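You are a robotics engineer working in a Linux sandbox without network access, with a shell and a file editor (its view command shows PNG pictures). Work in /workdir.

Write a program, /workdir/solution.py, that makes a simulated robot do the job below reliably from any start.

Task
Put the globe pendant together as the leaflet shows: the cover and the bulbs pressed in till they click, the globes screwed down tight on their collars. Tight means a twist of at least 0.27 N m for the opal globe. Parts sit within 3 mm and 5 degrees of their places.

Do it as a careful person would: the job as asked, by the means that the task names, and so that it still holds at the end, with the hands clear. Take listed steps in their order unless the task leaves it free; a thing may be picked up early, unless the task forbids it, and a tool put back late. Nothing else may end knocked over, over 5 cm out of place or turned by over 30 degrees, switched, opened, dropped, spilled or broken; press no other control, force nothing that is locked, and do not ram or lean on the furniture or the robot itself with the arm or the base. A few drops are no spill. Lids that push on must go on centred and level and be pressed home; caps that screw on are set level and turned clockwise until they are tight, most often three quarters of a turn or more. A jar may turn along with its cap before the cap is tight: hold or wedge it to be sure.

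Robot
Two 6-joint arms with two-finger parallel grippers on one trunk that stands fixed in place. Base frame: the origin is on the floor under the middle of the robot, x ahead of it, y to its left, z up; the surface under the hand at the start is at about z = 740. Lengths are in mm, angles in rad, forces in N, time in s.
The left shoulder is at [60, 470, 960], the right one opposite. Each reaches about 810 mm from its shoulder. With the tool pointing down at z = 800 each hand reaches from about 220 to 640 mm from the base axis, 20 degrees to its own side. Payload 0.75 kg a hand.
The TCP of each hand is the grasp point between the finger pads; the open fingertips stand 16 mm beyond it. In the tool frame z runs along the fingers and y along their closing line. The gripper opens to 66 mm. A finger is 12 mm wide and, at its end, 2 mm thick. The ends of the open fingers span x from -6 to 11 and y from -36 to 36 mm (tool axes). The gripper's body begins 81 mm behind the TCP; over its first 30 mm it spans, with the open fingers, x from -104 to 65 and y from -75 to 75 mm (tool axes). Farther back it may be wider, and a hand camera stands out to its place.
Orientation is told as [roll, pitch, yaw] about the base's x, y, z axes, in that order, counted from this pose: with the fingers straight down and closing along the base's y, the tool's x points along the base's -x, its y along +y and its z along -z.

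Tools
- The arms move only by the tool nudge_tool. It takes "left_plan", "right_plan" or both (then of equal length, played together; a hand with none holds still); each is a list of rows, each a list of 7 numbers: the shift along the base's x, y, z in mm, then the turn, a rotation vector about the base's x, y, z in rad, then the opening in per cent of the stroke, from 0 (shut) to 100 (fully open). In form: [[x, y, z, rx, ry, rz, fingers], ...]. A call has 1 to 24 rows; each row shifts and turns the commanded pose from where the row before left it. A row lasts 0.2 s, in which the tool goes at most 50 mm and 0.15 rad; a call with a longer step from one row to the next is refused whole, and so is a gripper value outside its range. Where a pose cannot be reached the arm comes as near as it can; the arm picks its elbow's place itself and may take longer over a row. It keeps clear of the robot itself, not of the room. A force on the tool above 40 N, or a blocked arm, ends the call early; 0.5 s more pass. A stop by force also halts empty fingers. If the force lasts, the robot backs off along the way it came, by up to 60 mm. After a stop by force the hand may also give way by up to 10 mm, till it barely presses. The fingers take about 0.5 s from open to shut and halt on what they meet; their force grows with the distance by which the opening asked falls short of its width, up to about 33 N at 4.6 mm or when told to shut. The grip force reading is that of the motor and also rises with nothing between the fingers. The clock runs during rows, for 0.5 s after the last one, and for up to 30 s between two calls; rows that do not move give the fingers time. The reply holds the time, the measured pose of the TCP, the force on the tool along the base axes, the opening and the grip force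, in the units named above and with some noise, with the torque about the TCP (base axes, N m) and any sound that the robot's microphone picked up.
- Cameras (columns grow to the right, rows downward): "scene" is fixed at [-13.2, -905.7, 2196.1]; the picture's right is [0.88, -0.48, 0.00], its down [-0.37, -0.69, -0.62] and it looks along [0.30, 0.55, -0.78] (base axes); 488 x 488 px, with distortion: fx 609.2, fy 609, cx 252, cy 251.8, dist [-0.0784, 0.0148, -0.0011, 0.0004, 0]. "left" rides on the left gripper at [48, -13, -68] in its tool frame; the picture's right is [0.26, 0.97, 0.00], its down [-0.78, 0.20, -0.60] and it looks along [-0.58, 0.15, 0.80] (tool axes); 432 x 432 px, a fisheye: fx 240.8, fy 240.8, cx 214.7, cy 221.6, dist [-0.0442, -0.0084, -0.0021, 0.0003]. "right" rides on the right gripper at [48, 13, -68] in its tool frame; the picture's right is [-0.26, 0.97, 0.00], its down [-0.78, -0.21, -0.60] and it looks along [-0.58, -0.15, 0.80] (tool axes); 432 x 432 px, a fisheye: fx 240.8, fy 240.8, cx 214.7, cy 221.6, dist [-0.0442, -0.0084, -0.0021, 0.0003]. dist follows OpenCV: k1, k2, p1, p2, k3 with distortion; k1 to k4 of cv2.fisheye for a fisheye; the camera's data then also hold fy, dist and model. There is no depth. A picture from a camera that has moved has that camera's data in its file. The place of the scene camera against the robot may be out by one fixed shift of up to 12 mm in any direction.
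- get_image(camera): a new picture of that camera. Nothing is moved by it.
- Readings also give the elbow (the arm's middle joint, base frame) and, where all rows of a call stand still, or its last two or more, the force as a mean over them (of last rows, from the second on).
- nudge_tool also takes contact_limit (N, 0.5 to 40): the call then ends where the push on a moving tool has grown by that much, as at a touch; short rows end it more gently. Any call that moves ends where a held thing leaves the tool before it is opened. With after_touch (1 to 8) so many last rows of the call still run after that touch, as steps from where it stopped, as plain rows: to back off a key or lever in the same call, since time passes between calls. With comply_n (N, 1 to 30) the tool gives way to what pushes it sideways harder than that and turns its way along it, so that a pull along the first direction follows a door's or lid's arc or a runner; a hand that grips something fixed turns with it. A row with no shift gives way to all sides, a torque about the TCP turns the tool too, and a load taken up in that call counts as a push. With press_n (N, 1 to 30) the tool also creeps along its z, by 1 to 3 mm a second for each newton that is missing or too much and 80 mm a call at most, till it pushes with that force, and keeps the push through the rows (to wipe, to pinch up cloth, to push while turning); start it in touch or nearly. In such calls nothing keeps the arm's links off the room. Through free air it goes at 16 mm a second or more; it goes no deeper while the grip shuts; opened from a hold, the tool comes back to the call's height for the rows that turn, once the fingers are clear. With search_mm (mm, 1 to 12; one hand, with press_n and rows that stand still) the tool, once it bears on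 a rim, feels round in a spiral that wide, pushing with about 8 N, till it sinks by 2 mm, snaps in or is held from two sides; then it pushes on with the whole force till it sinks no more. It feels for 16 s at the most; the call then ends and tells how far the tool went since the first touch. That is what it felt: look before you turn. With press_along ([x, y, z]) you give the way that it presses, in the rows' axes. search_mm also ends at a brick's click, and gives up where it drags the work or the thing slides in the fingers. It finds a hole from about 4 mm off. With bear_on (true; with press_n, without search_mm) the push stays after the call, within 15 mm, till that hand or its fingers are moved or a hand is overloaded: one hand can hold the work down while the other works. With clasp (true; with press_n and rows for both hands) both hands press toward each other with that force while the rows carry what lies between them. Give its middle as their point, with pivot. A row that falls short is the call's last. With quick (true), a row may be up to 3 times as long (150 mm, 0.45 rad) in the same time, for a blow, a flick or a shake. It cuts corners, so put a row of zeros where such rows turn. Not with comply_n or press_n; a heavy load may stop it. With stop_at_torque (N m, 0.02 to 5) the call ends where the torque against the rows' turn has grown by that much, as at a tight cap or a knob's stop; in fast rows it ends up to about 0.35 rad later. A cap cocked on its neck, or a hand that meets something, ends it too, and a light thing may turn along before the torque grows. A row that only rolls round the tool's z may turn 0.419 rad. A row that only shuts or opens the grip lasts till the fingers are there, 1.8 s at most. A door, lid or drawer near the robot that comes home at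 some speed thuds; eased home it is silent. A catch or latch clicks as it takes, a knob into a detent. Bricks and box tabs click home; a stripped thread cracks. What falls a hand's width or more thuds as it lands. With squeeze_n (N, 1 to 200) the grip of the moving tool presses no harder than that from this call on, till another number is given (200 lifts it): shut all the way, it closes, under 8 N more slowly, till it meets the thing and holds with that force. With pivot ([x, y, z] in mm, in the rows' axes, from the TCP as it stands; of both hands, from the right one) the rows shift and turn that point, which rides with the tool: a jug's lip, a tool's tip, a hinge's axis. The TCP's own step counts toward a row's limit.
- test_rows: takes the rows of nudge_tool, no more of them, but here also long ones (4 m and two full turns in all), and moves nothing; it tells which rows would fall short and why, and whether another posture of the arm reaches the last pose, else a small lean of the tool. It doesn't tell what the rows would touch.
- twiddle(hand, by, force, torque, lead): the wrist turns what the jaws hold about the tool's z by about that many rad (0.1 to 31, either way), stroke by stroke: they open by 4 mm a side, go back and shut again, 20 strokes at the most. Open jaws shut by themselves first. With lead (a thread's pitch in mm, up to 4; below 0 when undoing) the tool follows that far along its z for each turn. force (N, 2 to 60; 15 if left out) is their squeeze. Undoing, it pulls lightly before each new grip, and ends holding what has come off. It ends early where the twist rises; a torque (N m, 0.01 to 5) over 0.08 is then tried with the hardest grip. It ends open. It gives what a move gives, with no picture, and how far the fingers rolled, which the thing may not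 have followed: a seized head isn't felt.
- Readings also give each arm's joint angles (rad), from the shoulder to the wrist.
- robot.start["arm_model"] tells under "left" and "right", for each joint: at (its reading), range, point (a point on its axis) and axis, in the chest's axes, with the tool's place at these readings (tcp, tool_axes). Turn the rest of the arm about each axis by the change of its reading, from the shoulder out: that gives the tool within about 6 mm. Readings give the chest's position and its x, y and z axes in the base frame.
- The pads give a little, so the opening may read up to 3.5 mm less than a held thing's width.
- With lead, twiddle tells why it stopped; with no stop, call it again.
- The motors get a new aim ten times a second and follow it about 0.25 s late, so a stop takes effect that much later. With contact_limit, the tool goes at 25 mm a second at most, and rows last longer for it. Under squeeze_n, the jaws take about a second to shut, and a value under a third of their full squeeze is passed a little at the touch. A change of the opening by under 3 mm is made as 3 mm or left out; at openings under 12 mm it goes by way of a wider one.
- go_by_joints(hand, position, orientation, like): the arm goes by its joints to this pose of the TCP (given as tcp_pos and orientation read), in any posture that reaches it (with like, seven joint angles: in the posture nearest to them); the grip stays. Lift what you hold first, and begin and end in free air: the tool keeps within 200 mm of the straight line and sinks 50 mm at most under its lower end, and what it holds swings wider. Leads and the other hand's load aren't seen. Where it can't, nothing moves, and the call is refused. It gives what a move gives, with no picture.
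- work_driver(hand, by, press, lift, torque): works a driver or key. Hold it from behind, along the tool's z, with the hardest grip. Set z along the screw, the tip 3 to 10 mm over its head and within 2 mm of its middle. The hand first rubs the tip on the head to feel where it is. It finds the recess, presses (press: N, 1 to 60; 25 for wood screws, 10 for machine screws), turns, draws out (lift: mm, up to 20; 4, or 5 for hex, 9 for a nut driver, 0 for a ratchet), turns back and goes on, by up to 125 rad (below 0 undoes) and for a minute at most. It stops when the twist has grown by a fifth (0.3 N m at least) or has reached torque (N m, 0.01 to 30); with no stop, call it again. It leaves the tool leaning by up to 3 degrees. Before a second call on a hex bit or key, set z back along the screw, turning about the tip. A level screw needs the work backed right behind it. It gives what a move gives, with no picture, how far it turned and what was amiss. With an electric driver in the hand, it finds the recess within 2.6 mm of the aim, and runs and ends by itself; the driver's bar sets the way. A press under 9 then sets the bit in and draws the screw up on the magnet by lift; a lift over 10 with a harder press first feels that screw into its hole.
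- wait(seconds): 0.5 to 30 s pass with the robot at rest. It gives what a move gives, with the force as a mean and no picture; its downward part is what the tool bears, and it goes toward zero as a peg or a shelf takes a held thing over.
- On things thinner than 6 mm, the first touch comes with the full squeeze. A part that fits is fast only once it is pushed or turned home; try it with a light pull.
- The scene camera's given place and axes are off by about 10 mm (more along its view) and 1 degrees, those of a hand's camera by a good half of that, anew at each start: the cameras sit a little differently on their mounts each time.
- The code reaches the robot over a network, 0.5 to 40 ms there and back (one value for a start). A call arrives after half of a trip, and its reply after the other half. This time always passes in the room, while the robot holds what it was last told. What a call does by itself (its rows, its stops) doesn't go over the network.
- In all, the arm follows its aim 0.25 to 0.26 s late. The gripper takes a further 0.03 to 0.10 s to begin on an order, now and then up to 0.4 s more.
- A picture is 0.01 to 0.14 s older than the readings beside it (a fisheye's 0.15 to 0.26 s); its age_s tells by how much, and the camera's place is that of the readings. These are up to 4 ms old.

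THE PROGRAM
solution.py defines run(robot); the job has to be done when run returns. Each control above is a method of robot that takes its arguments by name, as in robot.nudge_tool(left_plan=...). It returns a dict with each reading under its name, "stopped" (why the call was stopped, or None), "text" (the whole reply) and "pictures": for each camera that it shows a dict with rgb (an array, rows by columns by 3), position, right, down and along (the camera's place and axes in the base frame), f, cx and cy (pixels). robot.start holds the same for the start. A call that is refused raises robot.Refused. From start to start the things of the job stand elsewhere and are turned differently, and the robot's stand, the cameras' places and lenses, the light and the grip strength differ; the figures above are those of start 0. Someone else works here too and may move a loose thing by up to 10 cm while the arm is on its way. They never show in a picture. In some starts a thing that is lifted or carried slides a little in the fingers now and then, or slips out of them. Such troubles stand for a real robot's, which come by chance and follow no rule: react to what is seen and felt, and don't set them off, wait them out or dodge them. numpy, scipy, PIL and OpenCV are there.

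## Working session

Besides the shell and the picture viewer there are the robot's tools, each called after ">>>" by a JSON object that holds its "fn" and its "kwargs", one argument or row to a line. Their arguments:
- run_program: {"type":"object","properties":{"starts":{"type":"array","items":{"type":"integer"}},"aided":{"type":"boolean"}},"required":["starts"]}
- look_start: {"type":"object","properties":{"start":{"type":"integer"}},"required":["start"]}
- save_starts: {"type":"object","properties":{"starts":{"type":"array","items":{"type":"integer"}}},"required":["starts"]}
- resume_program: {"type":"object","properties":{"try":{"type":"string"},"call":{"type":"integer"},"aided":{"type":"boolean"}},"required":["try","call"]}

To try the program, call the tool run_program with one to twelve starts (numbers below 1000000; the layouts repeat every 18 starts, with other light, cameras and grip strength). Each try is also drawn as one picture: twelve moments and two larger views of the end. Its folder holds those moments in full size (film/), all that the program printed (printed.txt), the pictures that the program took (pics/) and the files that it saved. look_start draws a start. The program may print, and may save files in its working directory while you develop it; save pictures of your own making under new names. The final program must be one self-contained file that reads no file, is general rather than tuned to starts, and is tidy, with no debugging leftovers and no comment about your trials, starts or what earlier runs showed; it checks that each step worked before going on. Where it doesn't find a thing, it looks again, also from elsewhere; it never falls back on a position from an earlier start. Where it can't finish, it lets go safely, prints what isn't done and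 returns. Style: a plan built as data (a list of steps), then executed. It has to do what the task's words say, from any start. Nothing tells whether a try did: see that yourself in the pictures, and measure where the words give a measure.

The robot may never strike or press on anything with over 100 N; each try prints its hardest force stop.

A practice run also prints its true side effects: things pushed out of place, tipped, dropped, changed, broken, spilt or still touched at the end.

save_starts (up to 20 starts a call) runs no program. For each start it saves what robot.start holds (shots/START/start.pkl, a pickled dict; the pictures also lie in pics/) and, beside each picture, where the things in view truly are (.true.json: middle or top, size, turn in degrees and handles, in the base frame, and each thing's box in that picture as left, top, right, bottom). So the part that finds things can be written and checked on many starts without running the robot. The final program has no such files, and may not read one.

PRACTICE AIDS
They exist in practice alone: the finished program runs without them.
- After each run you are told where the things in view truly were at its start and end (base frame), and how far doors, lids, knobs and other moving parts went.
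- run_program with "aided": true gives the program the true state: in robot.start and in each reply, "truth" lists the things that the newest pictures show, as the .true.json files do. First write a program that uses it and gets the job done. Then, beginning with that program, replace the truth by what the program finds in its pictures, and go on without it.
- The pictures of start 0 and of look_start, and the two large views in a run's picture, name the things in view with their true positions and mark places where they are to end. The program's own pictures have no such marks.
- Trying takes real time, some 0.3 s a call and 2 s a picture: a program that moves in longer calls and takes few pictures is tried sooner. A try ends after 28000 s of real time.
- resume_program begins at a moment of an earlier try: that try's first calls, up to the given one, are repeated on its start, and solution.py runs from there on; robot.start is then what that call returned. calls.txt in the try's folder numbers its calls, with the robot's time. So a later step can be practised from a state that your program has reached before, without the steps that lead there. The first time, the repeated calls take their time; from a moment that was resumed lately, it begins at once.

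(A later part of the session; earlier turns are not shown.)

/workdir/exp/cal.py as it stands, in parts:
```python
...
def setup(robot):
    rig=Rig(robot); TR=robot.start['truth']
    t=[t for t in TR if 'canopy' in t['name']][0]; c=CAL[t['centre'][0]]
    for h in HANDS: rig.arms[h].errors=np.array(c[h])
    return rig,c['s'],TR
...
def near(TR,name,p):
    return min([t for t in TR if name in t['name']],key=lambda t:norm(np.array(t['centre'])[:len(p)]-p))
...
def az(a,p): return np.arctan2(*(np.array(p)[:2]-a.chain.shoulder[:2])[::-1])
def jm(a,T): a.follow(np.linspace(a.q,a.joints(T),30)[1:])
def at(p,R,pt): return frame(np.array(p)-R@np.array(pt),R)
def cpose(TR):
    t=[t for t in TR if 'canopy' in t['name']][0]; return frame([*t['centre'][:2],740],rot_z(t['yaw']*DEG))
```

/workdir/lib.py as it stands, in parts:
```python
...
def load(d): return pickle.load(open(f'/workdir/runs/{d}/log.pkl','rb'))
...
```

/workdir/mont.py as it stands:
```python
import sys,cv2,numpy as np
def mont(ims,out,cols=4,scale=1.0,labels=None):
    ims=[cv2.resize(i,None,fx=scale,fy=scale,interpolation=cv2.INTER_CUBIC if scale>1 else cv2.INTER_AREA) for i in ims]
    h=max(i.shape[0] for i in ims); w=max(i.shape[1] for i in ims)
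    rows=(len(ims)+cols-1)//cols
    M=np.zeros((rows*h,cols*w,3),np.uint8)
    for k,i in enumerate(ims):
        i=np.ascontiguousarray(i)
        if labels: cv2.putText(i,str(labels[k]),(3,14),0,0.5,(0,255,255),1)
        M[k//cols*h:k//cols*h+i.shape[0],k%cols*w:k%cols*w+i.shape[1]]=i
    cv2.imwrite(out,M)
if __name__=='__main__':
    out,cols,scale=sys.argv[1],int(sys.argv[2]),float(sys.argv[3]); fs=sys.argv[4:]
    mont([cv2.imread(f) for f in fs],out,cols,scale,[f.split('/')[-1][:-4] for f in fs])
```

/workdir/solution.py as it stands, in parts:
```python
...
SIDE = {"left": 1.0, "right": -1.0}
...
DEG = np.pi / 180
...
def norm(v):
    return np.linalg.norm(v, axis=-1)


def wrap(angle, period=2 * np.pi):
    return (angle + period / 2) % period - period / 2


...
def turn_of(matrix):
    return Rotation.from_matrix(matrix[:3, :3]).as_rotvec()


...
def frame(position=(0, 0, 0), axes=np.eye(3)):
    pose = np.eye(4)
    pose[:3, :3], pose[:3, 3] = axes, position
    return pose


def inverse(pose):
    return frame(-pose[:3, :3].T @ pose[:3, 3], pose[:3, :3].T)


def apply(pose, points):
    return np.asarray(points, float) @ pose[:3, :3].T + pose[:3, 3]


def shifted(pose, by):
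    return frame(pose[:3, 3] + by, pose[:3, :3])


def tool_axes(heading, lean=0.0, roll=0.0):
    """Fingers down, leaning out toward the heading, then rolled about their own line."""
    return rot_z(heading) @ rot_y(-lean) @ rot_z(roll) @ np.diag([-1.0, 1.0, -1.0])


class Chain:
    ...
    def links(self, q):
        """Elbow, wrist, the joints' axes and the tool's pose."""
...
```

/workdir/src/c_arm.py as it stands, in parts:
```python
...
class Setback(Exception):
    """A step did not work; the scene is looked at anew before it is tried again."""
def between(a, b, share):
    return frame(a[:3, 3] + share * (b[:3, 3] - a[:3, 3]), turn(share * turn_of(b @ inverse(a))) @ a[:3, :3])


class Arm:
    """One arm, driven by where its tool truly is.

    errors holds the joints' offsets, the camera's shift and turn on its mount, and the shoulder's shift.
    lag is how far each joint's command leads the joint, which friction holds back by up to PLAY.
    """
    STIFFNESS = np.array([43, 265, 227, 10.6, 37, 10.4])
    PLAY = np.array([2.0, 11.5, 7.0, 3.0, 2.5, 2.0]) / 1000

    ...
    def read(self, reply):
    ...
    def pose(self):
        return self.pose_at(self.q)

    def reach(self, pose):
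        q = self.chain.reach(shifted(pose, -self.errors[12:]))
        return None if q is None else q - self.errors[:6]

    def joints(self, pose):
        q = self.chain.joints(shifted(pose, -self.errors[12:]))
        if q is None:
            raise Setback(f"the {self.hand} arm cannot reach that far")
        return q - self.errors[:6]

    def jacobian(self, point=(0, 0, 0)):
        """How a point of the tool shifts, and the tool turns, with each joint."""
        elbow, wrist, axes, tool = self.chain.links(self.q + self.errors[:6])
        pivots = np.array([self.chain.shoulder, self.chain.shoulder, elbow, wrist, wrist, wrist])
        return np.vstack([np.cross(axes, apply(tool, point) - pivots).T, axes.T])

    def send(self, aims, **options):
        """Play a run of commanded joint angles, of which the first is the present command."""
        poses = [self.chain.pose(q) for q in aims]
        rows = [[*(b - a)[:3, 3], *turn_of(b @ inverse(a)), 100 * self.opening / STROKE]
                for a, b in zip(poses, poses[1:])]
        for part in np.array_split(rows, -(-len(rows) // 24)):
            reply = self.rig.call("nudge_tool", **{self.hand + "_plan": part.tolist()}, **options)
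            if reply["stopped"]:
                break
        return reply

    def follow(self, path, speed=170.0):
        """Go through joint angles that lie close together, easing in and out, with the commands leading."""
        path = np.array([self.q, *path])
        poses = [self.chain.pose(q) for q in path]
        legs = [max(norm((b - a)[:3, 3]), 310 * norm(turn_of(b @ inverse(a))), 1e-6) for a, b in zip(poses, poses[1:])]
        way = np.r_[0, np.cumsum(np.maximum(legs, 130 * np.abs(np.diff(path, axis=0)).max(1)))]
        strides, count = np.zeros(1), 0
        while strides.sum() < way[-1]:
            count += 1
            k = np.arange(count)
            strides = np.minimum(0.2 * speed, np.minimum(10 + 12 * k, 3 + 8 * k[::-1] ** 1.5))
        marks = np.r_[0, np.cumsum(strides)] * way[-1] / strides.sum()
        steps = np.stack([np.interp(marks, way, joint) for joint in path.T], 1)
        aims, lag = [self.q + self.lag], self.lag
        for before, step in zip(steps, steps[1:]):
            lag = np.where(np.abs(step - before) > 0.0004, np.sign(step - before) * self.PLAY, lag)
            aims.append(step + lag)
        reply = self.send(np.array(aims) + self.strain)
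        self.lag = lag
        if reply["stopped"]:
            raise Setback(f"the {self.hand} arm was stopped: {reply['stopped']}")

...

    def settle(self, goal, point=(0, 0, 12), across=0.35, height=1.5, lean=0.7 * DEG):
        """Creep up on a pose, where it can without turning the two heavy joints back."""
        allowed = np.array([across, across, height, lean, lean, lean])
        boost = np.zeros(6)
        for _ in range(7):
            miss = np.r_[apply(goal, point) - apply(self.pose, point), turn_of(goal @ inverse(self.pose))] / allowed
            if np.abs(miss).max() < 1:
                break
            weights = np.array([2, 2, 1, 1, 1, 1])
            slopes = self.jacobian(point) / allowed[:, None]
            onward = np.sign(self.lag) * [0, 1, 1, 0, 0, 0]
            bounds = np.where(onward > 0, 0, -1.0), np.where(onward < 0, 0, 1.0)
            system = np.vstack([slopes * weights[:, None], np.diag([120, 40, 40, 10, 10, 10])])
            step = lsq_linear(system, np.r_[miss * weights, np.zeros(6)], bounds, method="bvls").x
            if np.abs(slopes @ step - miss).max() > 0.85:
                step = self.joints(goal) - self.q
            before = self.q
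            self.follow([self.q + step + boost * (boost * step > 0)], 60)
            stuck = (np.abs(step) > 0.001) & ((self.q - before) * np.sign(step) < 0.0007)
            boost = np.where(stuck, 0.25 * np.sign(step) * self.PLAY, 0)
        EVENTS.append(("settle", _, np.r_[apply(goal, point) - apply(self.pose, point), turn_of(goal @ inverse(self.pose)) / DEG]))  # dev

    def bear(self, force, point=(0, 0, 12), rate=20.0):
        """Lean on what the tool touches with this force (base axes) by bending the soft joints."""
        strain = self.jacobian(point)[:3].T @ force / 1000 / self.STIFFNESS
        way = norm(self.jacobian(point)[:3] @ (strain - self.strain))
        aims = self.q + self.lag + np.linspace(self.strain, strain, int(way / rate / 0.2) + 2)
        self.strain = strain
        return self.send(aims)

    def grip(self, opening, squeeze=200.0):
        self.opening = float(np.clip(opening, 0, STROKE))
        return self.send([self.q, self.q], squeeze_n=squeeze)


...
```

```bash
cd /workdir; python3 mont.py v/a.png 4 1 runs/005_start0/pics/0{07,18,31,33,36,39,48,59,72,75,78,81}_left.png; python3 mont.py v/b.png 4 1 $(ls runs/005_start4/pics/*right.png | tail -n +2) ; python3 mont.py v/c.png 4 1 $(ls runs/005_start8/pics/*left.png | tail -n +2)  $(ls runs/005_start13/pics/*right.png | tail -n +2); cat runs/005_start0/calls.txt | cut -c1-200 | tail -20; cat runs/005_start4/printed.txt runs/005_start13/printed.txt runs/005_start8/printed.txt| cut -c1-300
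```

```text
50 68.8 s get_image
51 70.2 s nudge_tool
52 72.5 s nudge_tool
53 73.5 s nudge_tool
54 74.4 s nudge_tool
55 75.4 s nudge_tool
56 76.4 s nudge_tool
57 77.3 s nudge_tool
58 78.3 s nudge_tool
59 79.0 s nudge_tool
60 79.8 s nudge_tool
61 79.8 s get_image
62 93.3 s nudge_tool
63 93.4 s get_image
64 119.4 s twiddle
65 119.4 s get_image
66 141.9 s twiddle
67 142.0 s get_image
68 147.0 s twiddle
69 147.1 s get_image
  pic 4  bulb [467.0, -182.0, 761.0] -28.0 0 in hand [-13.5   3.1  45.2]
  pic 7  bulb [467.0, -182.0, 761.0] -28.0 0 in hand [-10.1  -0.5  50.4]
  pic 10  bulb [467.0, -182.0, 761.0] -28.0 0 in hand [-9.3 -0.9 49. ]
  pic 14  bulb [467.0, -182.0, 761.0] -28.0 0 in hand [-8.5  1.7 48.3]
  pic 25 over bulb [541.0, -410.0, 761.0] -158.0 0 in hand [19.   0.4 62.3]
at [ 541.2 -408.9  783.6] w 40.0 F [ 4.4  0.4 -5.9] M [0.04, -0.17, -0.06] 
grip [ 541.2 -408.7  784. ] w 13.3 F [ 5.3  1.2 -0.4] M [0.05, -0.08, -0.05] 
  pic 35 gripped bulb [541.0, -410.0, 761.0] -158.0 1 in hand [ 6.3 -1.3 22.1]
lifted [ 540.9 -411.1  868.1] w 13.3 F [ 0.6 -0.5 -4.7] M [0.02, -0.19, -0.02] 
  pic 37 lifted bulb [540.0, -412.0, 845.0] -157.0 1 in hand [ 6.8 -0.7 22.1]
hover [ 603.4 -206.5  879.2] w 13.3 F [15.5  7.8  0. ] M [-0.08, 0.12, -0.01] 
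  pic 48 hover bulb [604.0, -207.0, 856.0] -169.0 1 in hand [ 5.6 -0.6 22.5]
seek [ 606.4 -205.   873.1] w 13.0 F [ 0.4  0.2 11.6] M [-0.22, 0.25, -0.03] the right tool went since the first touch: [0.6, 0.0, -2.5]
  pic 51 sought bulb [607.0, -205.0, 853.0] -160.0 1 in hand [ 5.7 -0.4 19.3]
  pic 54 left bulb [548.0, -135.0, 764.0] 19.0 91 in hand [ 75.   79.2 115.2]
[]
real 82 s, cpu 0 s, 54 calls, 10 pics (14 s)
  pic 11 over canopy [528.0, 39.0, 803.0] -90.0 0 in hand [-2.5 42.2 94.3]
at [527.8 -23.4 841.2] w 56.2 F [-2.8 -3.3  1.5] M [-0.01, 0.12, 0.01] 
grip [527.2 -22.5 841.1] w 28.4 F [-2.8 -2.6  1.9] M [0.17, 0.39, 0.25] 
  pic 21 gripped canopy [528.0, 39.0, 803.0] -90.0 0 in hand [-24.2  44.1  51.9]
lifted [521.  -26.7 841.1] w 28.4 F [  1.7   1.3 -19.1] M [-0.14, -0.17, -0.07] 
  pic 23 lifted canopy [523.0, 34.0, 804.0] -90.0 0 in hand [-26.9  42.2  50.6]
up [520.3 -27.4 850.3] w 28.4 F [  2.8   3.  -22.2] M [-0.12, -0.3, -0.1] 
  pic 25  canopy [522.0, 32.0, 810.0] -90.0 2 in hand [-25.9  41.3  52.8]
  pic 26  canopy [522.0, 32.0, 810.0] -90.0 2 in hand [-25.9  41.3  52.8]
Traceback (most recent call last):
  File "solution.py", line 387, in run
    _inner_run(REC)
    ~~~~~~~~~~^^^^^
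  File "solution.py", line 323, in run
    R.glide(shifted(R.pose,[-45,-10,0]),speed=50); say('moved',R); snap(R,'canopy')
    ~~~~~~~^^^^^^^^^^^^^^^^^^^^^^^^^^^^^^^^^^^^^^
  File "solution.py", line 224, in glide
    self.follow(path, speed)
    ~~~~~~~~~~~^^^^^^^^^^^^^
  File "solution.py", line 216, in follow
    raise Setback(f"the {self.hand} arm was stopped: {reply['stopped']}")
<run_path>.Setback: the right arm was stopped: stopped in row 3 (right hand): the force on the tool passed its limit at 40 N (the readings are from after the stop); the commanded pose is now the measured one

real 29 s, cpu 0 s, 27 calls, 5 pics (7 s)
  pic 5 over cover [328.0, 41.0, 750.0] 54.0 0 in hand [18.6  0.6 52.6]
at [328.5  42.1 764.5] w 61.9 F [-0.9  2.5  2.6] M [0.17, 0.07, 0.09] 
grip [328.3  41.8 764.4] w 44.8 F [-2.5  4.3  2.8] M [0.02, -0.05, -0.01] 
  pic 15 gripped cover [329.0, 41.0, 750.0] 54.0 0 in hand [ 3.9 -0.4 13.9]
lifted [326.2  40.5 850.5] w 44.8 F [ 0.4  0.  -5.3] M [-0.17, -0.12, -0.07] 
  pic 17 lifted cover [327.0, 40.0, 836.0] 54.0 1 in hand [ 3.9  0.1 14. ]
Traceback (most recent call last):
  File "solution.py", line 387, in run
    _inner_run(REC)
    ~~~~~~~~~~^^^^^
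  File "solution.py", line 344, in run
    over(L,at(apply(C,[0,0,40]),tool_axes(-3*DEG,20*DEG),apply(inverse(L.pose),t['centre'])),'cover')
    ~~~~^^^^^^^^^^^^^^^^^^^^^^^^^^^^^^^^^^^^^^^^^^^^^^^^^^^^^^^^^^^^^^^^^^^^^^^^^^^^^^^^^^^^^^^^^^^^^
  File "solution.py", line 311, in over
    a.glide(shifted(T,[0,0,6]),speed=60); a.settle(shifted(T,[0,0,3])); say('hover',a); snap(a,name,'hover')
                                          ~~~~~~~~^^^^^^^^^^^^^^^^^^^^
  File "solution.py", line 243, in settle
    self.follow([self.q + step + boost * (boost * step > 0)], 60)
    ~~~~~~~~~~~^^^^^^^^^^^^^^^^^^^^^^^^^^^^^^^^^^^^^^^^^^^^^^^^^^
  File "solution.py", line 216, in follow
    raise Setback(f"the {self.hand} arm was stopped: {reply['stopped']}")
<run_path>.Setback: the left arm was stopped: stopped in row 3 (left hand): the force on the tool passed its limit at 40 N (the readings are from after the stop); the commanded pose is now the measured one

real 31 s, cpu 0 s, 22 calls, 3 pics (4 s)
```

View /workdir/v/a.png

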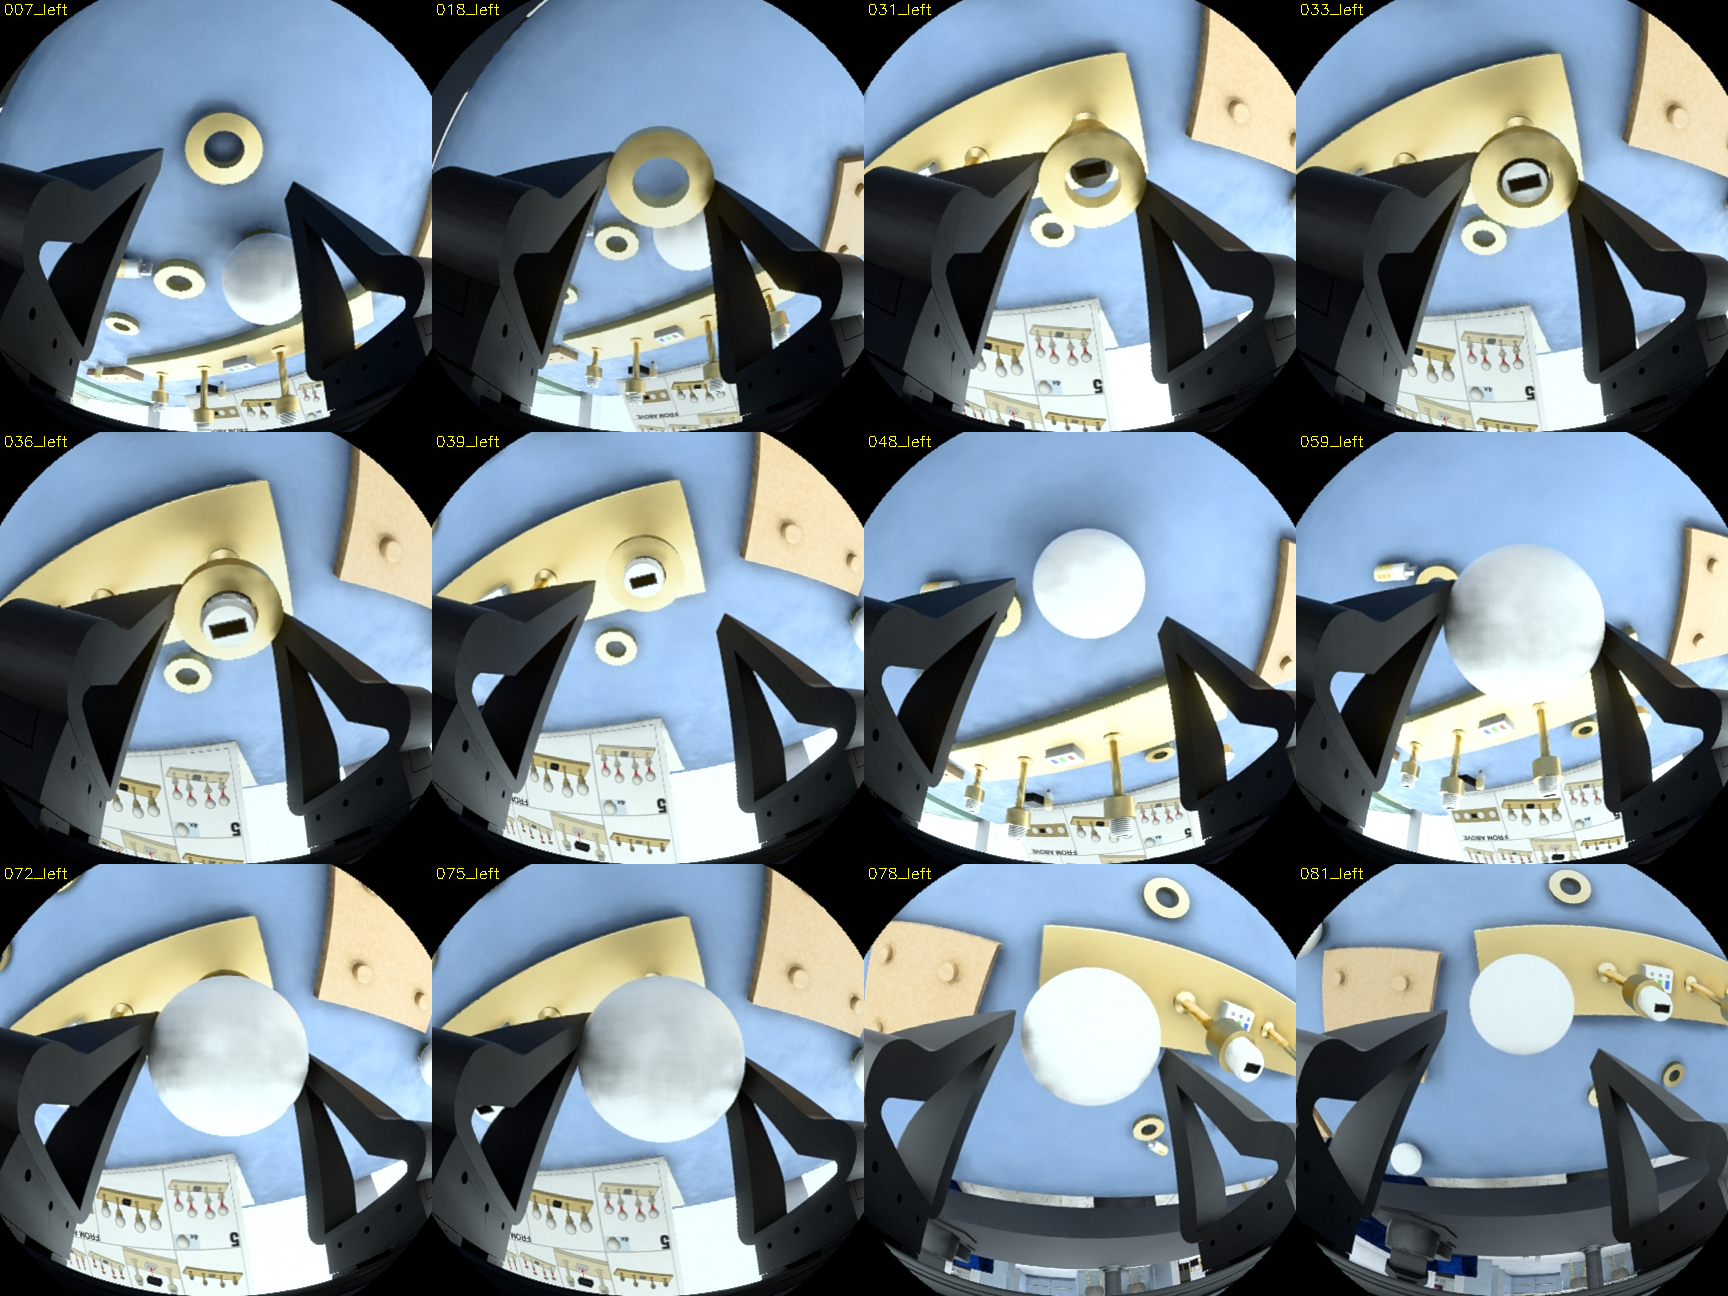

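View /workdir/v/b.png

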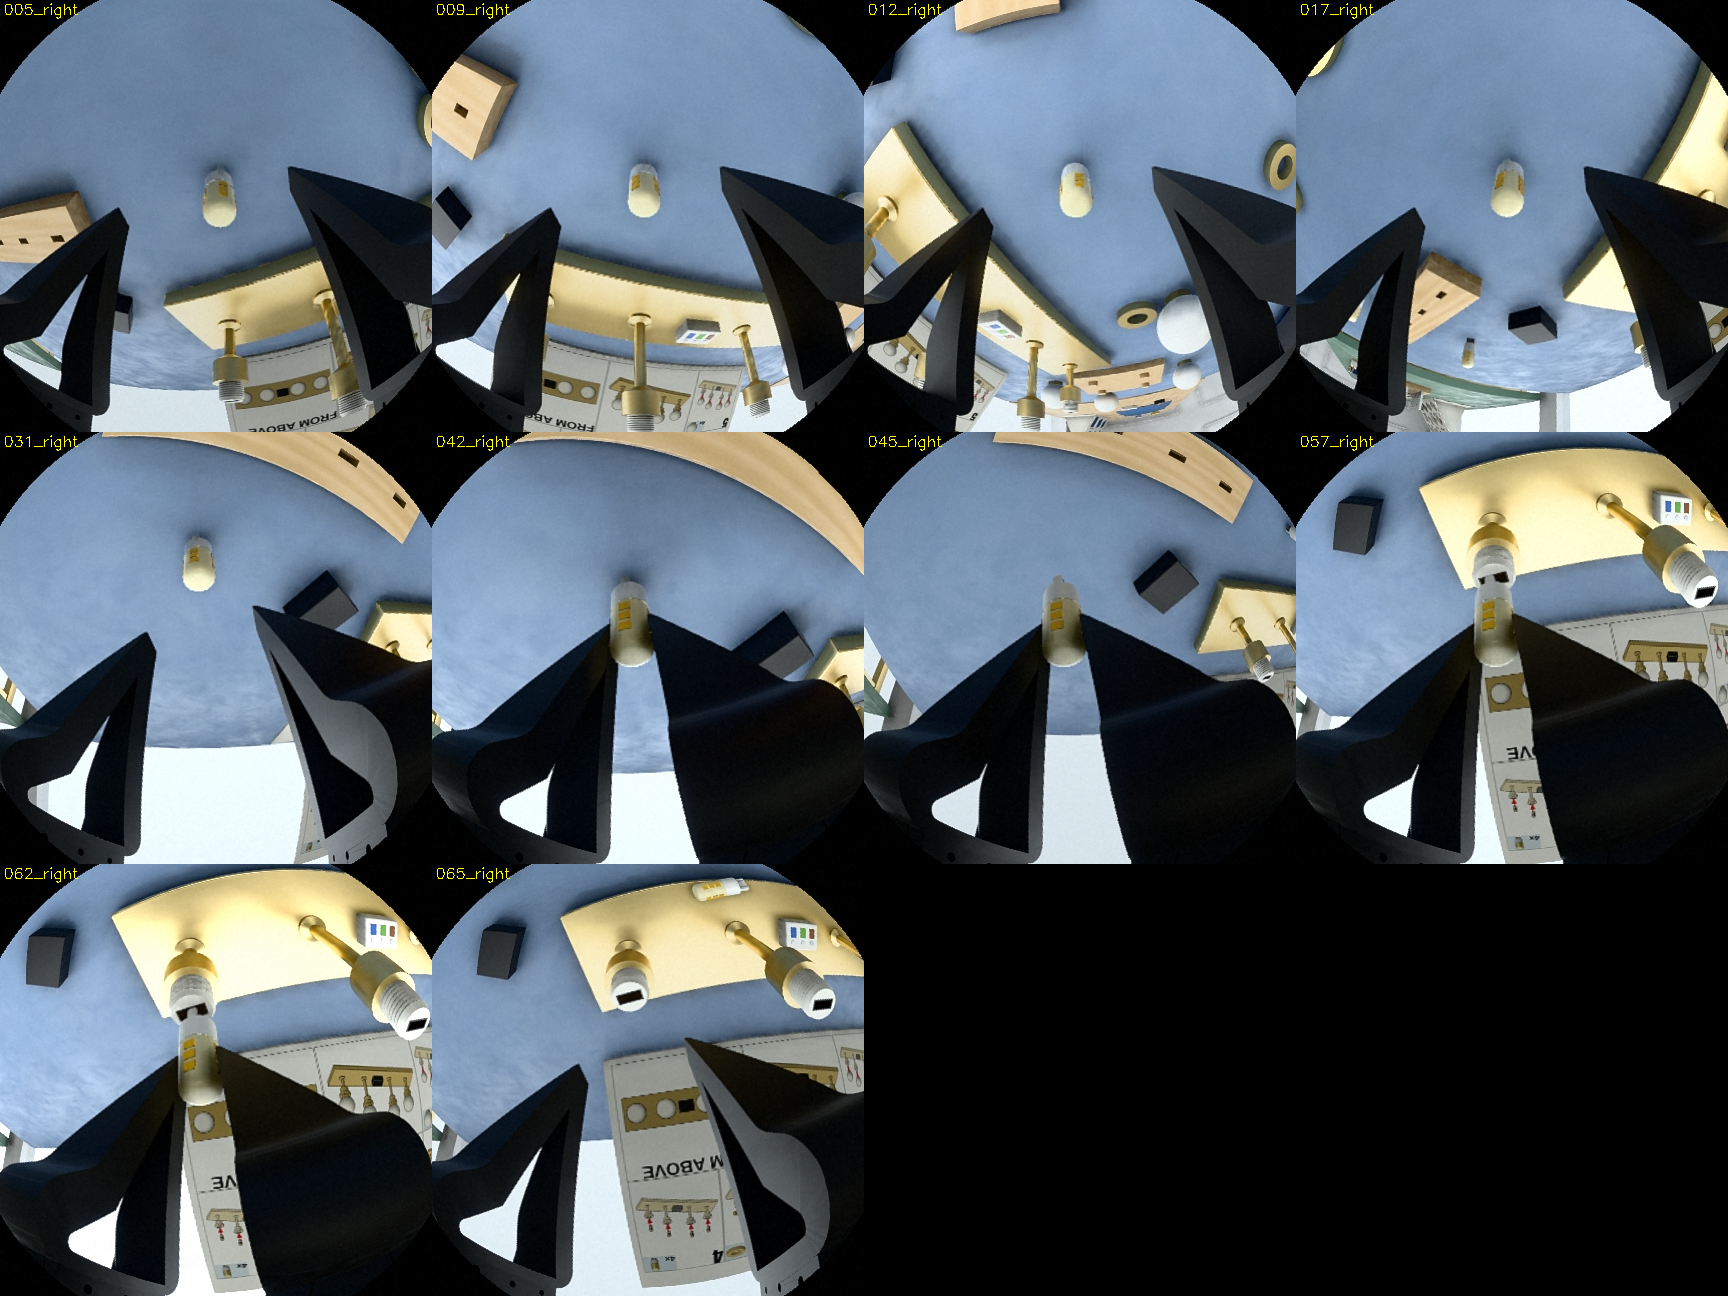

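View /workdir/v/c.png

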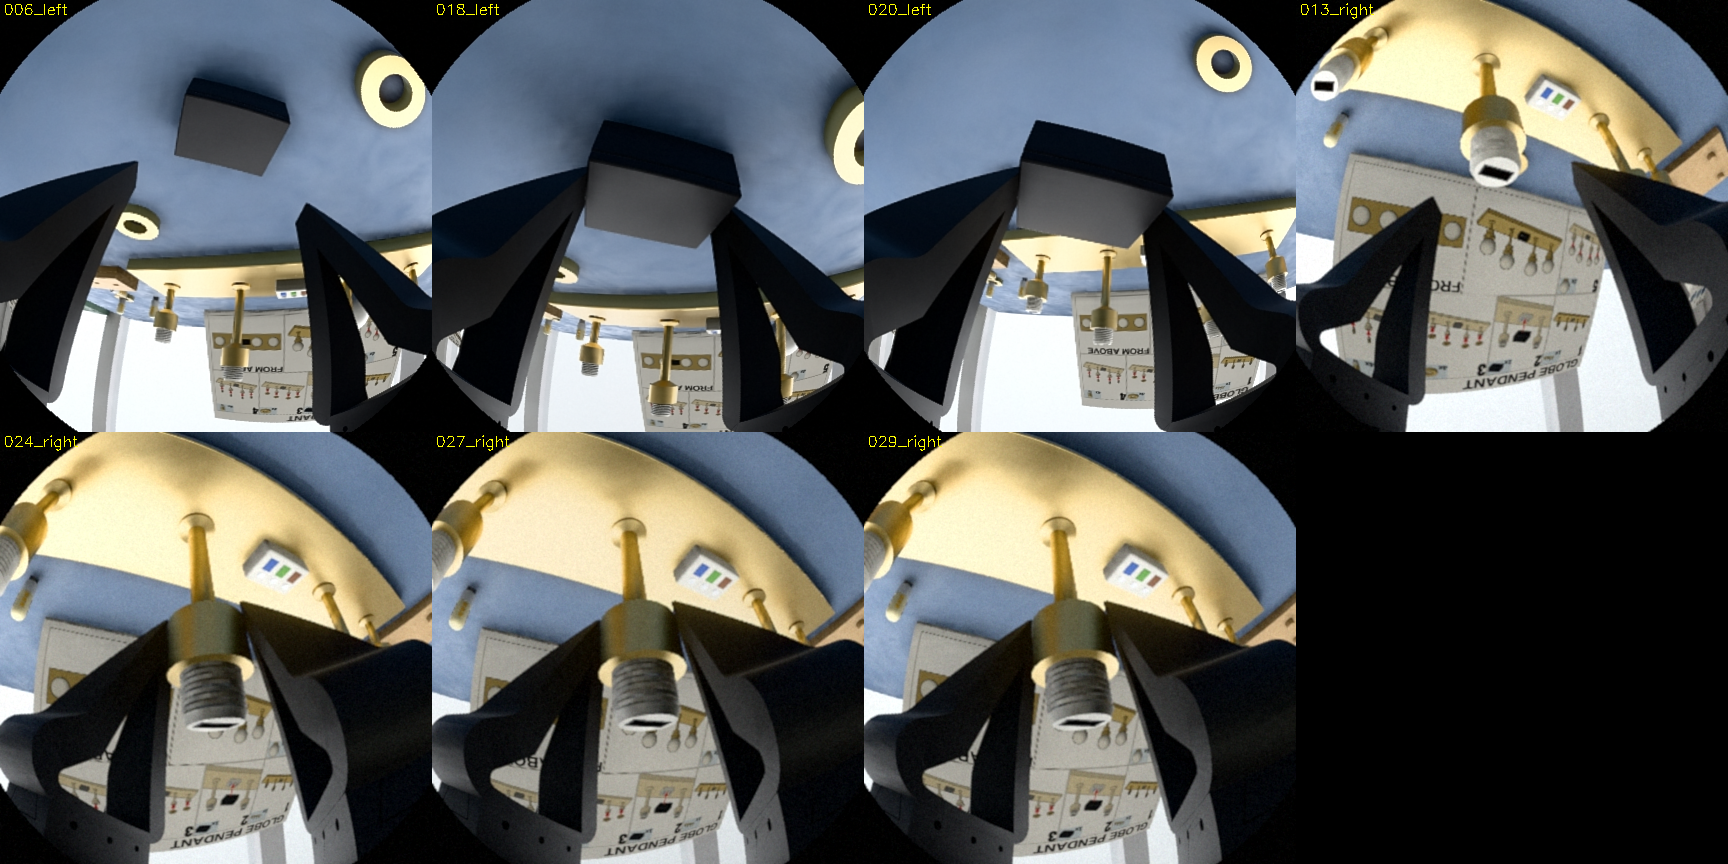

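```bash
cd /workdir; cat > t.py <<'E'
from lib import *
L=load('005_start1')
for i,(n,kw,r,t) in enumerate(L[-8:]): print(n,{k:v for k,v in kw.items() if 'plan' not in k},'truth' in r and len(r['truth']),[k for k in r if not k.startswith(('left','right','chest'))], round(t,1))
print(L[-5][2]['text'])
for s in (0,1,4,6,8,13):
    S=load(f'004_start{s}')[0][2]
    print(s,'; '.join('%s %s y%d t%d'%(t['name'].split()[-1] if 'holder' not in t['name'] else t['name'],[int(c) for c in t['centre']],t['yaw'],t['tilt']) for t in S['truth']))
print(S['arm_model']['left']['range'])
E
python3 t.py
```

```text
nudge_tool {} 16 ['stopped', 'text', 'clock', 'truth', 'pictures'] 1.0
get_image {'camera': 'right'} 16 ['stopped', 'text', 'taken', 'truth', 'pictures'] 1.2
nudge_tool {'squeeze_n': 200.0} 16 ['stopped', 'text', 'clock', 'truth', 'pictures'] 1.3
nudge_tool {'press_n': 20, 'search_mm': 3, 'press_along': [0, 0, -1]} 16 ['stopped', 'text', 'clock', 'the right tool went since the first touch', 'stopped in row 2 (right hand)', 'truth', 'pictures'] 6.5
get_image {'camera': 'right'} 16 ['stopped', 'text', 'taken', 'truth', 'pictures'] 1.7
nudge_tool {'squeeze_n': 200.0} 16 ['stopped', 'text', 'clock', 'truth', 'pictures'] 0.8
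nudge_tool {} 16 ['stopped', 'text', 'clock', 'truth', 'pictures'] 1.3
get_image {'camera': 'right'} 16 ['stopped', 'text', 'taken', 'truth', 'pictures'] 1.3
clock: 37.5
left_tcp_pos: [242.6, 392.5, 985.2]
left_orientation: [-0.068, 0.002, 0.052]
left_force: [0.8, -1.5, -0.2]
left_mean force: [1.0, -0.55, 0.05]
left_moment: [0.02, 0.03, 0.01]
left_width: 66.0
left_finger_force: 0.0
left_joint angles: [0.337, -0.529, 0.0, 2.316, 0.065, 1.33, 0.374]
left_elbow: [-34.1, 502.9, 1249.0]
right_tcp_pos: [572.0, -147.2, 865.7]
right_orientation: [0.05, -0.327, -0.052]
right_force: [-2.7, -1.6, 5.1]
right_mean force: [3.37, 2.64, 7.58]
right_moment: [0.07, -0.03, 0.03]
right_width: 13.0
right_finger_force: 32.9
right_joint angles: [0.614, 0.799, 0.0, 1.012, -0.183, 1.047, 0.728]
right_elbow: [270.0, -322.1, 1126.0]
right joints allow a turn about the tool's z of: [2.269, -3.665]
the right tool went since the first touch: [0.8, -0.1, -7.2]
chest position: [-0.1, -0.0, 960.0]
chest axes: [[1.0, 0.0, 0.0003], [0.0, 1.0, 0.0], [-0.0003, 0.0, 1.0]]
stopped in row 2 (right hand): it sank and bears again, or is held from two sides; the commanded pose is now the measured one
0 canopy [545, 8, 803] y-93 t0; collar [305, 156, 744] y113 t0; collar [373, 60, 744] y-79 t0; collar [397, -59, 744] y50 t0; collar [642, 98, 744] y86 t0; cover [707, -176, 750] y0 t0; bulb [336, 36, 747] y-40 t91; globe [568, 627, 765] y-7 t78; bulb [682, -120, 761] y102 t0; globe [383, 133, 772] y-173 t0; bulb [445, -321, 761] y23 t0; globe [687, 412, 772] y-137 t0; bulb [487, -282, 761] y174 t0; globe [272, 396, 768] y23 t61; bulb holder [540, -320, 750] y-90 t0; globe holder [537, 347, 752] y-112 t0
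1 canopy [570, 0, 803] y-90 t0; collar [689, 128, 744] y-162 t0; collar [433, -174, 744] y29 t0; collar [367, 269, 744] y164 t0; collar [319, -210, 744] y-85 t0; cover [448, 23, 750] y-156 t0; bulb [625, -412, 761] y-51 t0; globe [687, 351, 772] y-133 t0; bulb [356, -225, 761] y-138 t0; globe [555, 452, 772] y45 t0; bulb [675, -132, 761] y104 t0; globe [344, 86, 768] y30 t61; bulb [387, -85, 761] y127 t0; globe [671, 35, 772] y110 t0; globe holder [558, 294, 752] y-89 t0; bulb holder [540, -320, 750] y-90 t0
4 canopy [577, -59, 803] y-80 t0; collar [276, 64, 744] y144 t0; collar [304, -156, 744] y99 t0; collar [447, -11, 744] y157 t0; collar [284, -303, 744] y-86 t0; cover [575, -316, 750] y150 t0; bulb [541, -410, 761] y-158 t0; globe [401, -20, 772] y-119 t0; bulb [389, -408, 761] y89 t0; globe [545, 376, 772] y-96 t0; bulb [467, -182, 761] y-28 t0; globe [628, 243, 772] y150 t0; bulb [433, -464, 761] y-114 t0; globe [363, 250, 772] y87 t0; bulb holder [460, -368, 750] y-99 t0; globe holder [495, 260, 752] y-90 t0
6 canopy [600, -45, 803] y-94 t0; collar [326, 10, 744] y96 t0; collar [459, 105, 744] y-152 t0; collar [346, -139, 744] y79 t0; collar [226, -192, 744] y-16 t0; cover [432, -366, 750] y76 t0; bulb [484, -487, 761] y-154 t0; globe [643, 215, 772] y-54 t0; bulb [398, -250, 761] y-169 t0; globe [340, 247, 772] y89 t0; bulb [430, -158, 761] y-2 t0; globe [368, 172, 772] y-5 t0; bulb [491, -439, 747] y-110 t91; globe [263, 285, 772] y102 t153; bulb holder [561, -413, 750] y-109 t0; globe holder [495, 260, 752] y-90 t0
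8 canopy [523, 46, 803] y-93 t0; collar [393, -68, 744] y164 t0; collar [323, 128, 744] y-23 t0; collar [418, -168, 744] y83 t0; collar [618, -291, 744] y-84 t0; cover [328, 41, 750] y54 t0; bulb [618, -207, 761] y-106 t0; globe [503, 505, 772] y2 t0; bulb [622, -297, 761] y33 t0; globe [613, 418, 772] y-166 t0; bulb [404, -174, 770] y-165 t0; globe [640, 128, 772] y-114 t0; bulb [571, -264, 748] y-79 t91; globe [336, 338, 772] y-99 t0; bulb holder [504, -268, 750] y-92 t0; globe holder [485, 401, 752] y-97 t0
13 canopy [528, 39, 803] y-90 t0; collar [400, -66, 744] y-157 t0; collar [628, 57, 744] y13 t0; collar [343, 280, 744] y170 t0; collar [299, -179, 744] y-54 t0; cover [254, -85, 750] y-134 t0; bulb [620, -131, 761] y-117 t0; globe [620, 452, 772] y-43 t0; bulb [544, -276, 761] y15 t0; globe [365, 430, 772] y156 t0; bulb [380, -332, 761] y-27 t0; globe [354, 282, 781] y-166 t0; globe [618, 326, 772] y-175 t0; globe holder [495, 360, 752] y-90 t0; bulb holder [490, -270, 750] y-90 t0
[[-3.05433, 3.05433], [-1.81514, 1.22173], [0.0, 0.0], [0.03491, 3.10669], [-3.05433, 3.05433], [-1.8326, 2.19911], [-3.05433, 3.05433]]
```

```bash
cd /workdir; python3 - <<'E'
s=open('src/c_arm.py').read()
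a=s.index('    def jacobian'); b=s.index('    def send')
s=s[:a]+'''    def jacobian(self, point, q=None):
        """How a point of the tool shifts, and the tool turns, with each joint."""
        elbow, wrist, axes, tool = self.chain.links((self.q if q is None else q) + self.errors[:6])
        pivots = np.array([self.chain.shoulder, self.chain.shoulder, elbow, wrist, wrist, wrist])
        return np.vstack([np.cross(axes, apply(tool, point) - pivots).T, axes.T])

'''+s[b:]
a=s.index('    def follow'); b=s.index('    def settle')
s=s[:a]+'''    def follow(self, path, speed=170.0, load=None, point=(0, 0, 12)):
        """Go through joint angles that lie close together, easing in and out, with the commands leading.

        With a load (force and torque, base axes) the commands also bend the soft joints to exert it at the point.
        """
        def bend(q):
            if load is None:
                return np.zeros(6)
            return self.jacobian(point, q).T @ (load * np.repeat([0.001, 1], 3)) / self.STIFFNESS

        path = np.array([self.q, *path])
        poses = [self.chain.pose(q) for q in path]
        legs = [max(apart(a, b), 1e-6) for a, b in zip(poses, poses[1:])]
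        way = np.r_[0, np.cumsum(np.maximum(legs, 130 * np.abs(np.diff(path, axis=0)).max(1)))]
        winding = apart(self.chain.pose(self.q + self.strain), self.chain.pose(self.q + bend(self.q)))
        strides, count = np.zeros(1), 0
        while strides.sum() < way[-1] + 0.5 * winding:
            count += 1
            k = np.arange(count)
            strides = np.minimum(0.2 * speed, np.minimum(10 + 12 * k, 3 + 8 * k[::-1] ** 1.5))
        shares = np.r_[0, np.cumsum(strides)] / strides.sum()
        steps = np.stack([np.interp(shares * way[-1], way, joint) for joint in path.T], 1)
        aims, lag = [self.q + self.lag + self.strain], self.lag
        for before, step, share in zip(steps, steps[1:], shares[1:]):
            lag = np.where(np.abs(step - before) > 0.0004, np.sign(step - before) * self.PLAY, lag)
            aims.append(step + lag + (1 - share) * self.strain + share * bend(step))
        reply = self.send(np.array(aims))
        self.lag = lag
        self.strain = np.zeros(6) if load is None or reply["stopped"] else aims[-1] - self.q - lag
        if reply["stopped"]:
            raise Setback(f"the {self.hand} arm was stopped: {reply['stopped']}")
        return reply

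    def glide(self, *poses, **manner):
        """Go through poses of the tool in straight lines."""
        path = []
        for a, b in zip([self.pose, *poses], poses):
            count = int(norm((b - a)[:3, 3]) / 8 + norm(turn_of(b @ inverse(a))) / 0.05) + 1
            path += [self.joints(between(a, b, (k + 1) / count)) for k in range(count)]
        return self.follow(path, **manner)

'''+s[b:]
a=s.index('    def bear'); b=s.index('    def grip')
s=s[:a]+s[b:]
s=s.replace('''class Arm:''','''def apart(a, b):
    """The way between two poses in mm, counting a turn as the shift that takes as long."""
    return max(norm((b - a)[:3, 3]), 310 * norm(turn_of(b @ inverse(a))))


class Arm:''')
open('src/c_arm.py','w').write(s)
E
cat > build.py <<'E'
import sys,glob,os
args=sys.argv[1:]
final='final' in args
if final or not args or args[0]=='all':
    extra=[a for a in args if a not in('final','all')]
    args=[os.path.basename(f)[:-3] for f in sorted(glob.glob('src/[a-y]_*.py'))]+extra+([] if final else ['z_dev'])
out=''
for f in args:
    t=open(f if '/' in f else f'src/{f}.py').read()
    if final: t='\n'.join(l for l in t.split('\n') if not l.endswith('# dev'))
    out+=('\n\n' if out else '')+t.strip('\n')+'\n'
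open('solution.py','w').write(out)
compile(out,'solution.py','exec')
E
cat > exp/e3.py <<'E'
def run(robot):
    rig,s,TR=setup(robot); L,R=rig.arms['left'],rig.arms['right']; C=cpose(TR); cy=np.arctan2(C[1,0],C[0,0])
    def last(): return REC.log[-1][2]
    def ex(): return ' | '.join(l for l in last()['text'].split('\n') if not l.startswith(('left','right','chest','clock')))
    def st(tag,a,name):
        t=near(last()['truth'],name,apply(a.pose,[0,0,10])); c=cpose(last()['truth'])
        print(tag,'z %.1f'%a.pose[2,3],'w',a.width,'F',a.force,'M',a.moment.tolist(),'obj',apply(inverse(c),t['centre']),t['yaw'],t['tilt'],ex()); return t
    def pick(a,T,op,name,sq=200,up=90):
        jm(a,frame([*T[:2,3],900],T[:3,:3])); a.opening=op; a.glide(shifted(T,[0,0,45])); a.settle(shifted(T,[0,0,42]),across=.8); robot.get_image(camera='scene')
        a.glide(shifted(T,[0,0,1]),speed=60); a.settle(T,across=.8); a.grip(0,sq)
        a.glide(shifted(T,[0,0,up])); t=st('lifted',a,name); return apply(inverse(a.pose),t['centre']),t
    def over(a,T,h=3):
        a.glide(frame([*a.pose[:2,3],920],a.pose[:3,:3])); jm(a,frame([*T[:2,3],max(915,T[2,3]+15)],T[:3,:3]))
        a.glide(shifted(T,[0,0,h+5]),speed=60); a.settle(shifted(T,[0,0,h]))
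    def head(a,p,lean,pt):
        best=None
        for d in range(-70,71,5):
            Rg=tool_axes(az(a,p)+d*DEG,lean); q=a.reach(at(p,Rg,pt))
            if q is not None and q[4]>0.45 and a.reach(shifted(at(p,Rg,pt),[0,0,170])) is not None and (best is None or abs(d)<best[0]): best=abs(d),Rg
        return best[1]
    def push(a,T,F,pt,dz=0):
        z=apply(a.pose,pt)[2]-apply(T,pt)[2]
        a.glide(shifted(T,[0,0,z-dz]),speed=25,load=np.array([0,0,-F,0,0,0.]),point=pt)
    def collar(a,p,sock,lean,test=False):
        t=near(TR,'collar',p); p=[*t['centre'][:2],746 if lean else 744.5]; pt=[5,0,12.5] if lean else [3,0,12.5]
        h,t=pick(a,at(p,head(a,p,lean,pt),pt),56,'collar')
        T=at(sock+[0,0,4.5],tool_axes(az(a,sock),lean),h); over(a,T); st('hover',a,'collar'); robot.get_image(camera=a.hand)
        if test:
            for d in ([3,0],[2,0],[1,0],[0,3],[0,2],[0,1]):
                U=shifted(T,[*d,0]); a.settle(shifted(U,[0,0,2]),h); st(f'off {d}',a,'collar'); push(a,U,1.5,h,5); st('   down',a,'collar'); a.glide(shifted(U,[0,0,8]),speed=40)
            a.settle(shifted(T,[0,0,2]),h)
        for k in range(6): push(a,T,0,h,4.5); st('down',a,'collar')
        a.grip(56); a.glide(shifted(a.pose,[0,0,50])); st('left',a,'collar')
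    def globe(a,p,sock,lean,first,last_,step,strokes):
        t=near(TR,'globe',p); p=[*t['centre'][:2],774]; pt=[1,0,6]
        h,t=pick(a,at(p,head(a,p,lean,pt),pt),66,'globe'); h=h+a.pose[2,:3]*2
        T=at(sock+[0,0,34],tool_axes(az(a,sock),lean),h); over(a,T); st('hover',a,'globe'); robot.get_image(camera=a.hand)
        for k in range(4): push(a,T,0,h,4); t=st('down',a,'globe')
        for n in range(strokes):
            c=apply(cpose(last()['truth']),apply(inverse(C),sock)); c[2]=t['centre'][2]+2
            P=lambda d:at(c,tool_axes(az(a,sock)+d*DEG,lean),pt)
            now=wrap(np.arctan2(-a.pose[0,1],a.pose[1,1])-az(a,sock))/DEG
            a.grip(66); a.glide(*[P(d) for d in np.linspace(now,first,12)]); a.settle(P(first),pt,across=.6); st('back',a,'globe'); a.grip(0); st('grip',a,'globe')
            for d in np.arange(first-step,last_-1,-step):
                a.glide(*[P(e) for e in np.linspace(d+step,d,4)[1:]],load=np.array([0,0,-3,0,0,0.]),point=pt)
                now=wrap(np.arctan2(-a.pose[0,1],a.pose[1,1])-az(a,sock))/DEG
                t=st(f'{n} {d} lag {now-d:.1f}',a,'globe')
                if now-d>(8 if lean==0 else 14): break
            if now-d>(8 if lean==0 else 14): break
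        a.glide(P(now),speed=60); st('eased',a,'globe'); a.glide(a.pose,speed=25,load=np.array([0,0,5,0,0,0.])); st('pull',a,'globe'); a.glide(a.pose,speed=25)
        a.grip(66); a.glide(shifted(a.pose,-45*a.pose[:3,2])); robot.get_image(camera=a.hand); st('left',a,'globe')
    if s==13:
        robot.get_image(camera='scene')
        for a,x in ((R,150),(L,-150)):
            p=apply(cpose(last()['truth']),[x,0,28]); T=at(p,tool_axes(0,45*DEG),[3,0,8])
            jm(a,shifted(T,[-50,0,130])); a.opening=50; a.glide(shifted(T,[-50,0,20])); a.glide(T,speed=60); a.settle(T,across=1); a.grip(0); st('grip',a,'canopy'); robot.get_image(camera=a.hand)
            for k in range(1,10):
                a.glide(shifted(T,[-10*k,0,0]),speed=40,load=np.array([-8.,0,0,0,0,0])); print(k,a.pose[:3,3]-T[:3,3],a.force,near(last()['truth'],'canopy',[0,0])['centre'],ex())
            a.glide(a.pose,speed=40); a.grip(50); a.glide(shifted(a.pose,[-50,0,30])); a.glide(shifted(a.pose,[0,0,130])); jm(a,frame([250,400*SIDE[a.hand],980],tool_axes(0)))
    if s==0:
        jm(R,frame([250,-400,980],tool_axes(0))); sock=apply(C,[-150,0,92])
        collar(L,[305,156],sock,0); globe(L,[383,133],sock,0,135,-135,22.5,5)
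    if s==6:
        jm(R,frame([250,-400,980],tool_axes(0))); sock=apply(C,[-60,0,127])
        collar(L,[459,105],sock,42*DEG); globe(L,[643,215],sock,52*DEG,36,-36,24,14)
    if s==8:
        jm(R,frame([250,-400,980],tool_axes(0)))
        t=near(TR,'cover',[0,0]); hd=(t['yaw']-90)*DEG
        h,t=pick(L,at([*t['centre'][:2],752],tool_axes(hd,50*DEG),[3,0,10]),62,'cover')
        T=at(apply(C,[0,0,40]),tool_axes(cy+np.pi/2,50*DEG),h)
        jm(L,shifted(T,[-70,0,70])); L.glide(shifted(T,[0,0,10]),speed=60); L.settle(shifted(T,[0,0,3]),h); st('hover',L,'cover'); robot.get_image(camera='left')
        for d in ([3,0],[2,0],[1,0],[0,3],[0,2],[0,1]):
            U=shifted(T,[*d,0]); L.settle(shifted(U,[0,0,2]),h); st(f'off {d}',L,'cover'); push(L,U,1,h,5); st('   down',L,'cover'); L.glide(shifted(U,[0,0,8]),speed=40)
        L.settle(shifted(T,[0,0,2]),h)
        for k in range(4): push(L,T,0,h,5); st('down',L,'cover')
        for F in (3,6,9,12,15,18,21,24): push(L,T,F,h); st(f'F{F}',L,'cover')
        robot.get_image(camera='left'); push(L,T,0,h); push(L,T,-4,h); st('pull',L,'cover'); L.glide(L.pose,speed=30); L.grip(56); L.glide(shifted(L.pose,[-50,0,50])); robot.get_image(camera='left'); st('left',L,'cover')
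    if s==1:
        jm(L,frame([250,400,980],tool_axes(0)))
        t=near(TR,'bulb',[625,-412]); sock=apply(C,[150,0,92])
        h,t=pick(R,at([*t['centre'][:2],770],tool_axes((t['yaw']+90)*DEG,20*DEG),[3,0,10]),40,'bulb')
        h=h-R.pose[2,:3]*21; P=lambda d:at(sock+[d[0],d[1],0],tool_axes(d[2]*DEG,20*DEG),h); T=P([0,0,0]); over(R,T); robot.get_image(camera='right')
        for d in ([3,0,0],[2,0,0],[1,0,0],[0,0,0],[-1,0,0],[-2,0,0],[-3,0,0],[0,3,0],[0,2,0],[0,1,0],[0,-1,0],[0,-2,0],[0,0,6],[0,0,12],[0,0,20]):
            U=P(d); R.glide(shifted(U,[0,0,5]),speed=60); R.settle(shifted(U,[0,0,2]),h,height=1); p0=apply(R.pose,h)-sock; push(R,U,1.5,h,5); print(d,p0,apply(R.pose,h)-sock,R.force,ex())
            if d[0]==3 or d[1]==2: robot.get_image(camera='right')
            R.glide(shifted(U,[0,0,9]),speed=40)
        R.settle(shifted(T,[0,0,2]),h)
        for k in range(3): push(R,T,0,h,4); st('down',R,'bulb')
        for F in (3,6,9,12,15,18,21,24): push(R,T,F,h); st(f'F{F}',R,'bulb')
        robot.get_image(camera='right'); push(R,T,0,h); push(R,T,-4,h); st('pull',R,'bulb'); R.glide(R.pose,speed=30); R.grip(40); R.glide(shifted(R.pose,[0,0,40])); robot.get_image(camera='right'); st('left',R,'bulb')
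    if s==4:
        jm(L,frame([250,400,980],tool_axes(0)))
        collar(R,[447,-11],apply(C,[60,0,127]),35*DEG,True)
        jm(R,frame([330,-90,990],tool_axes(0))); R.grip(66)
        jm(L,frame([300,120,1030],tool_axes(-80*DEG,60*DEG)))
        for k in range(-6,7):
            jm(R,frame([330,-90,990],tool_axes((55+26*k)*DEG))); robot.get_image(camera='left')
E
python3 build.py a_geo b_view c_arm exp/cal.py exp/e3.py z_dev
```

```text
(no output)
```

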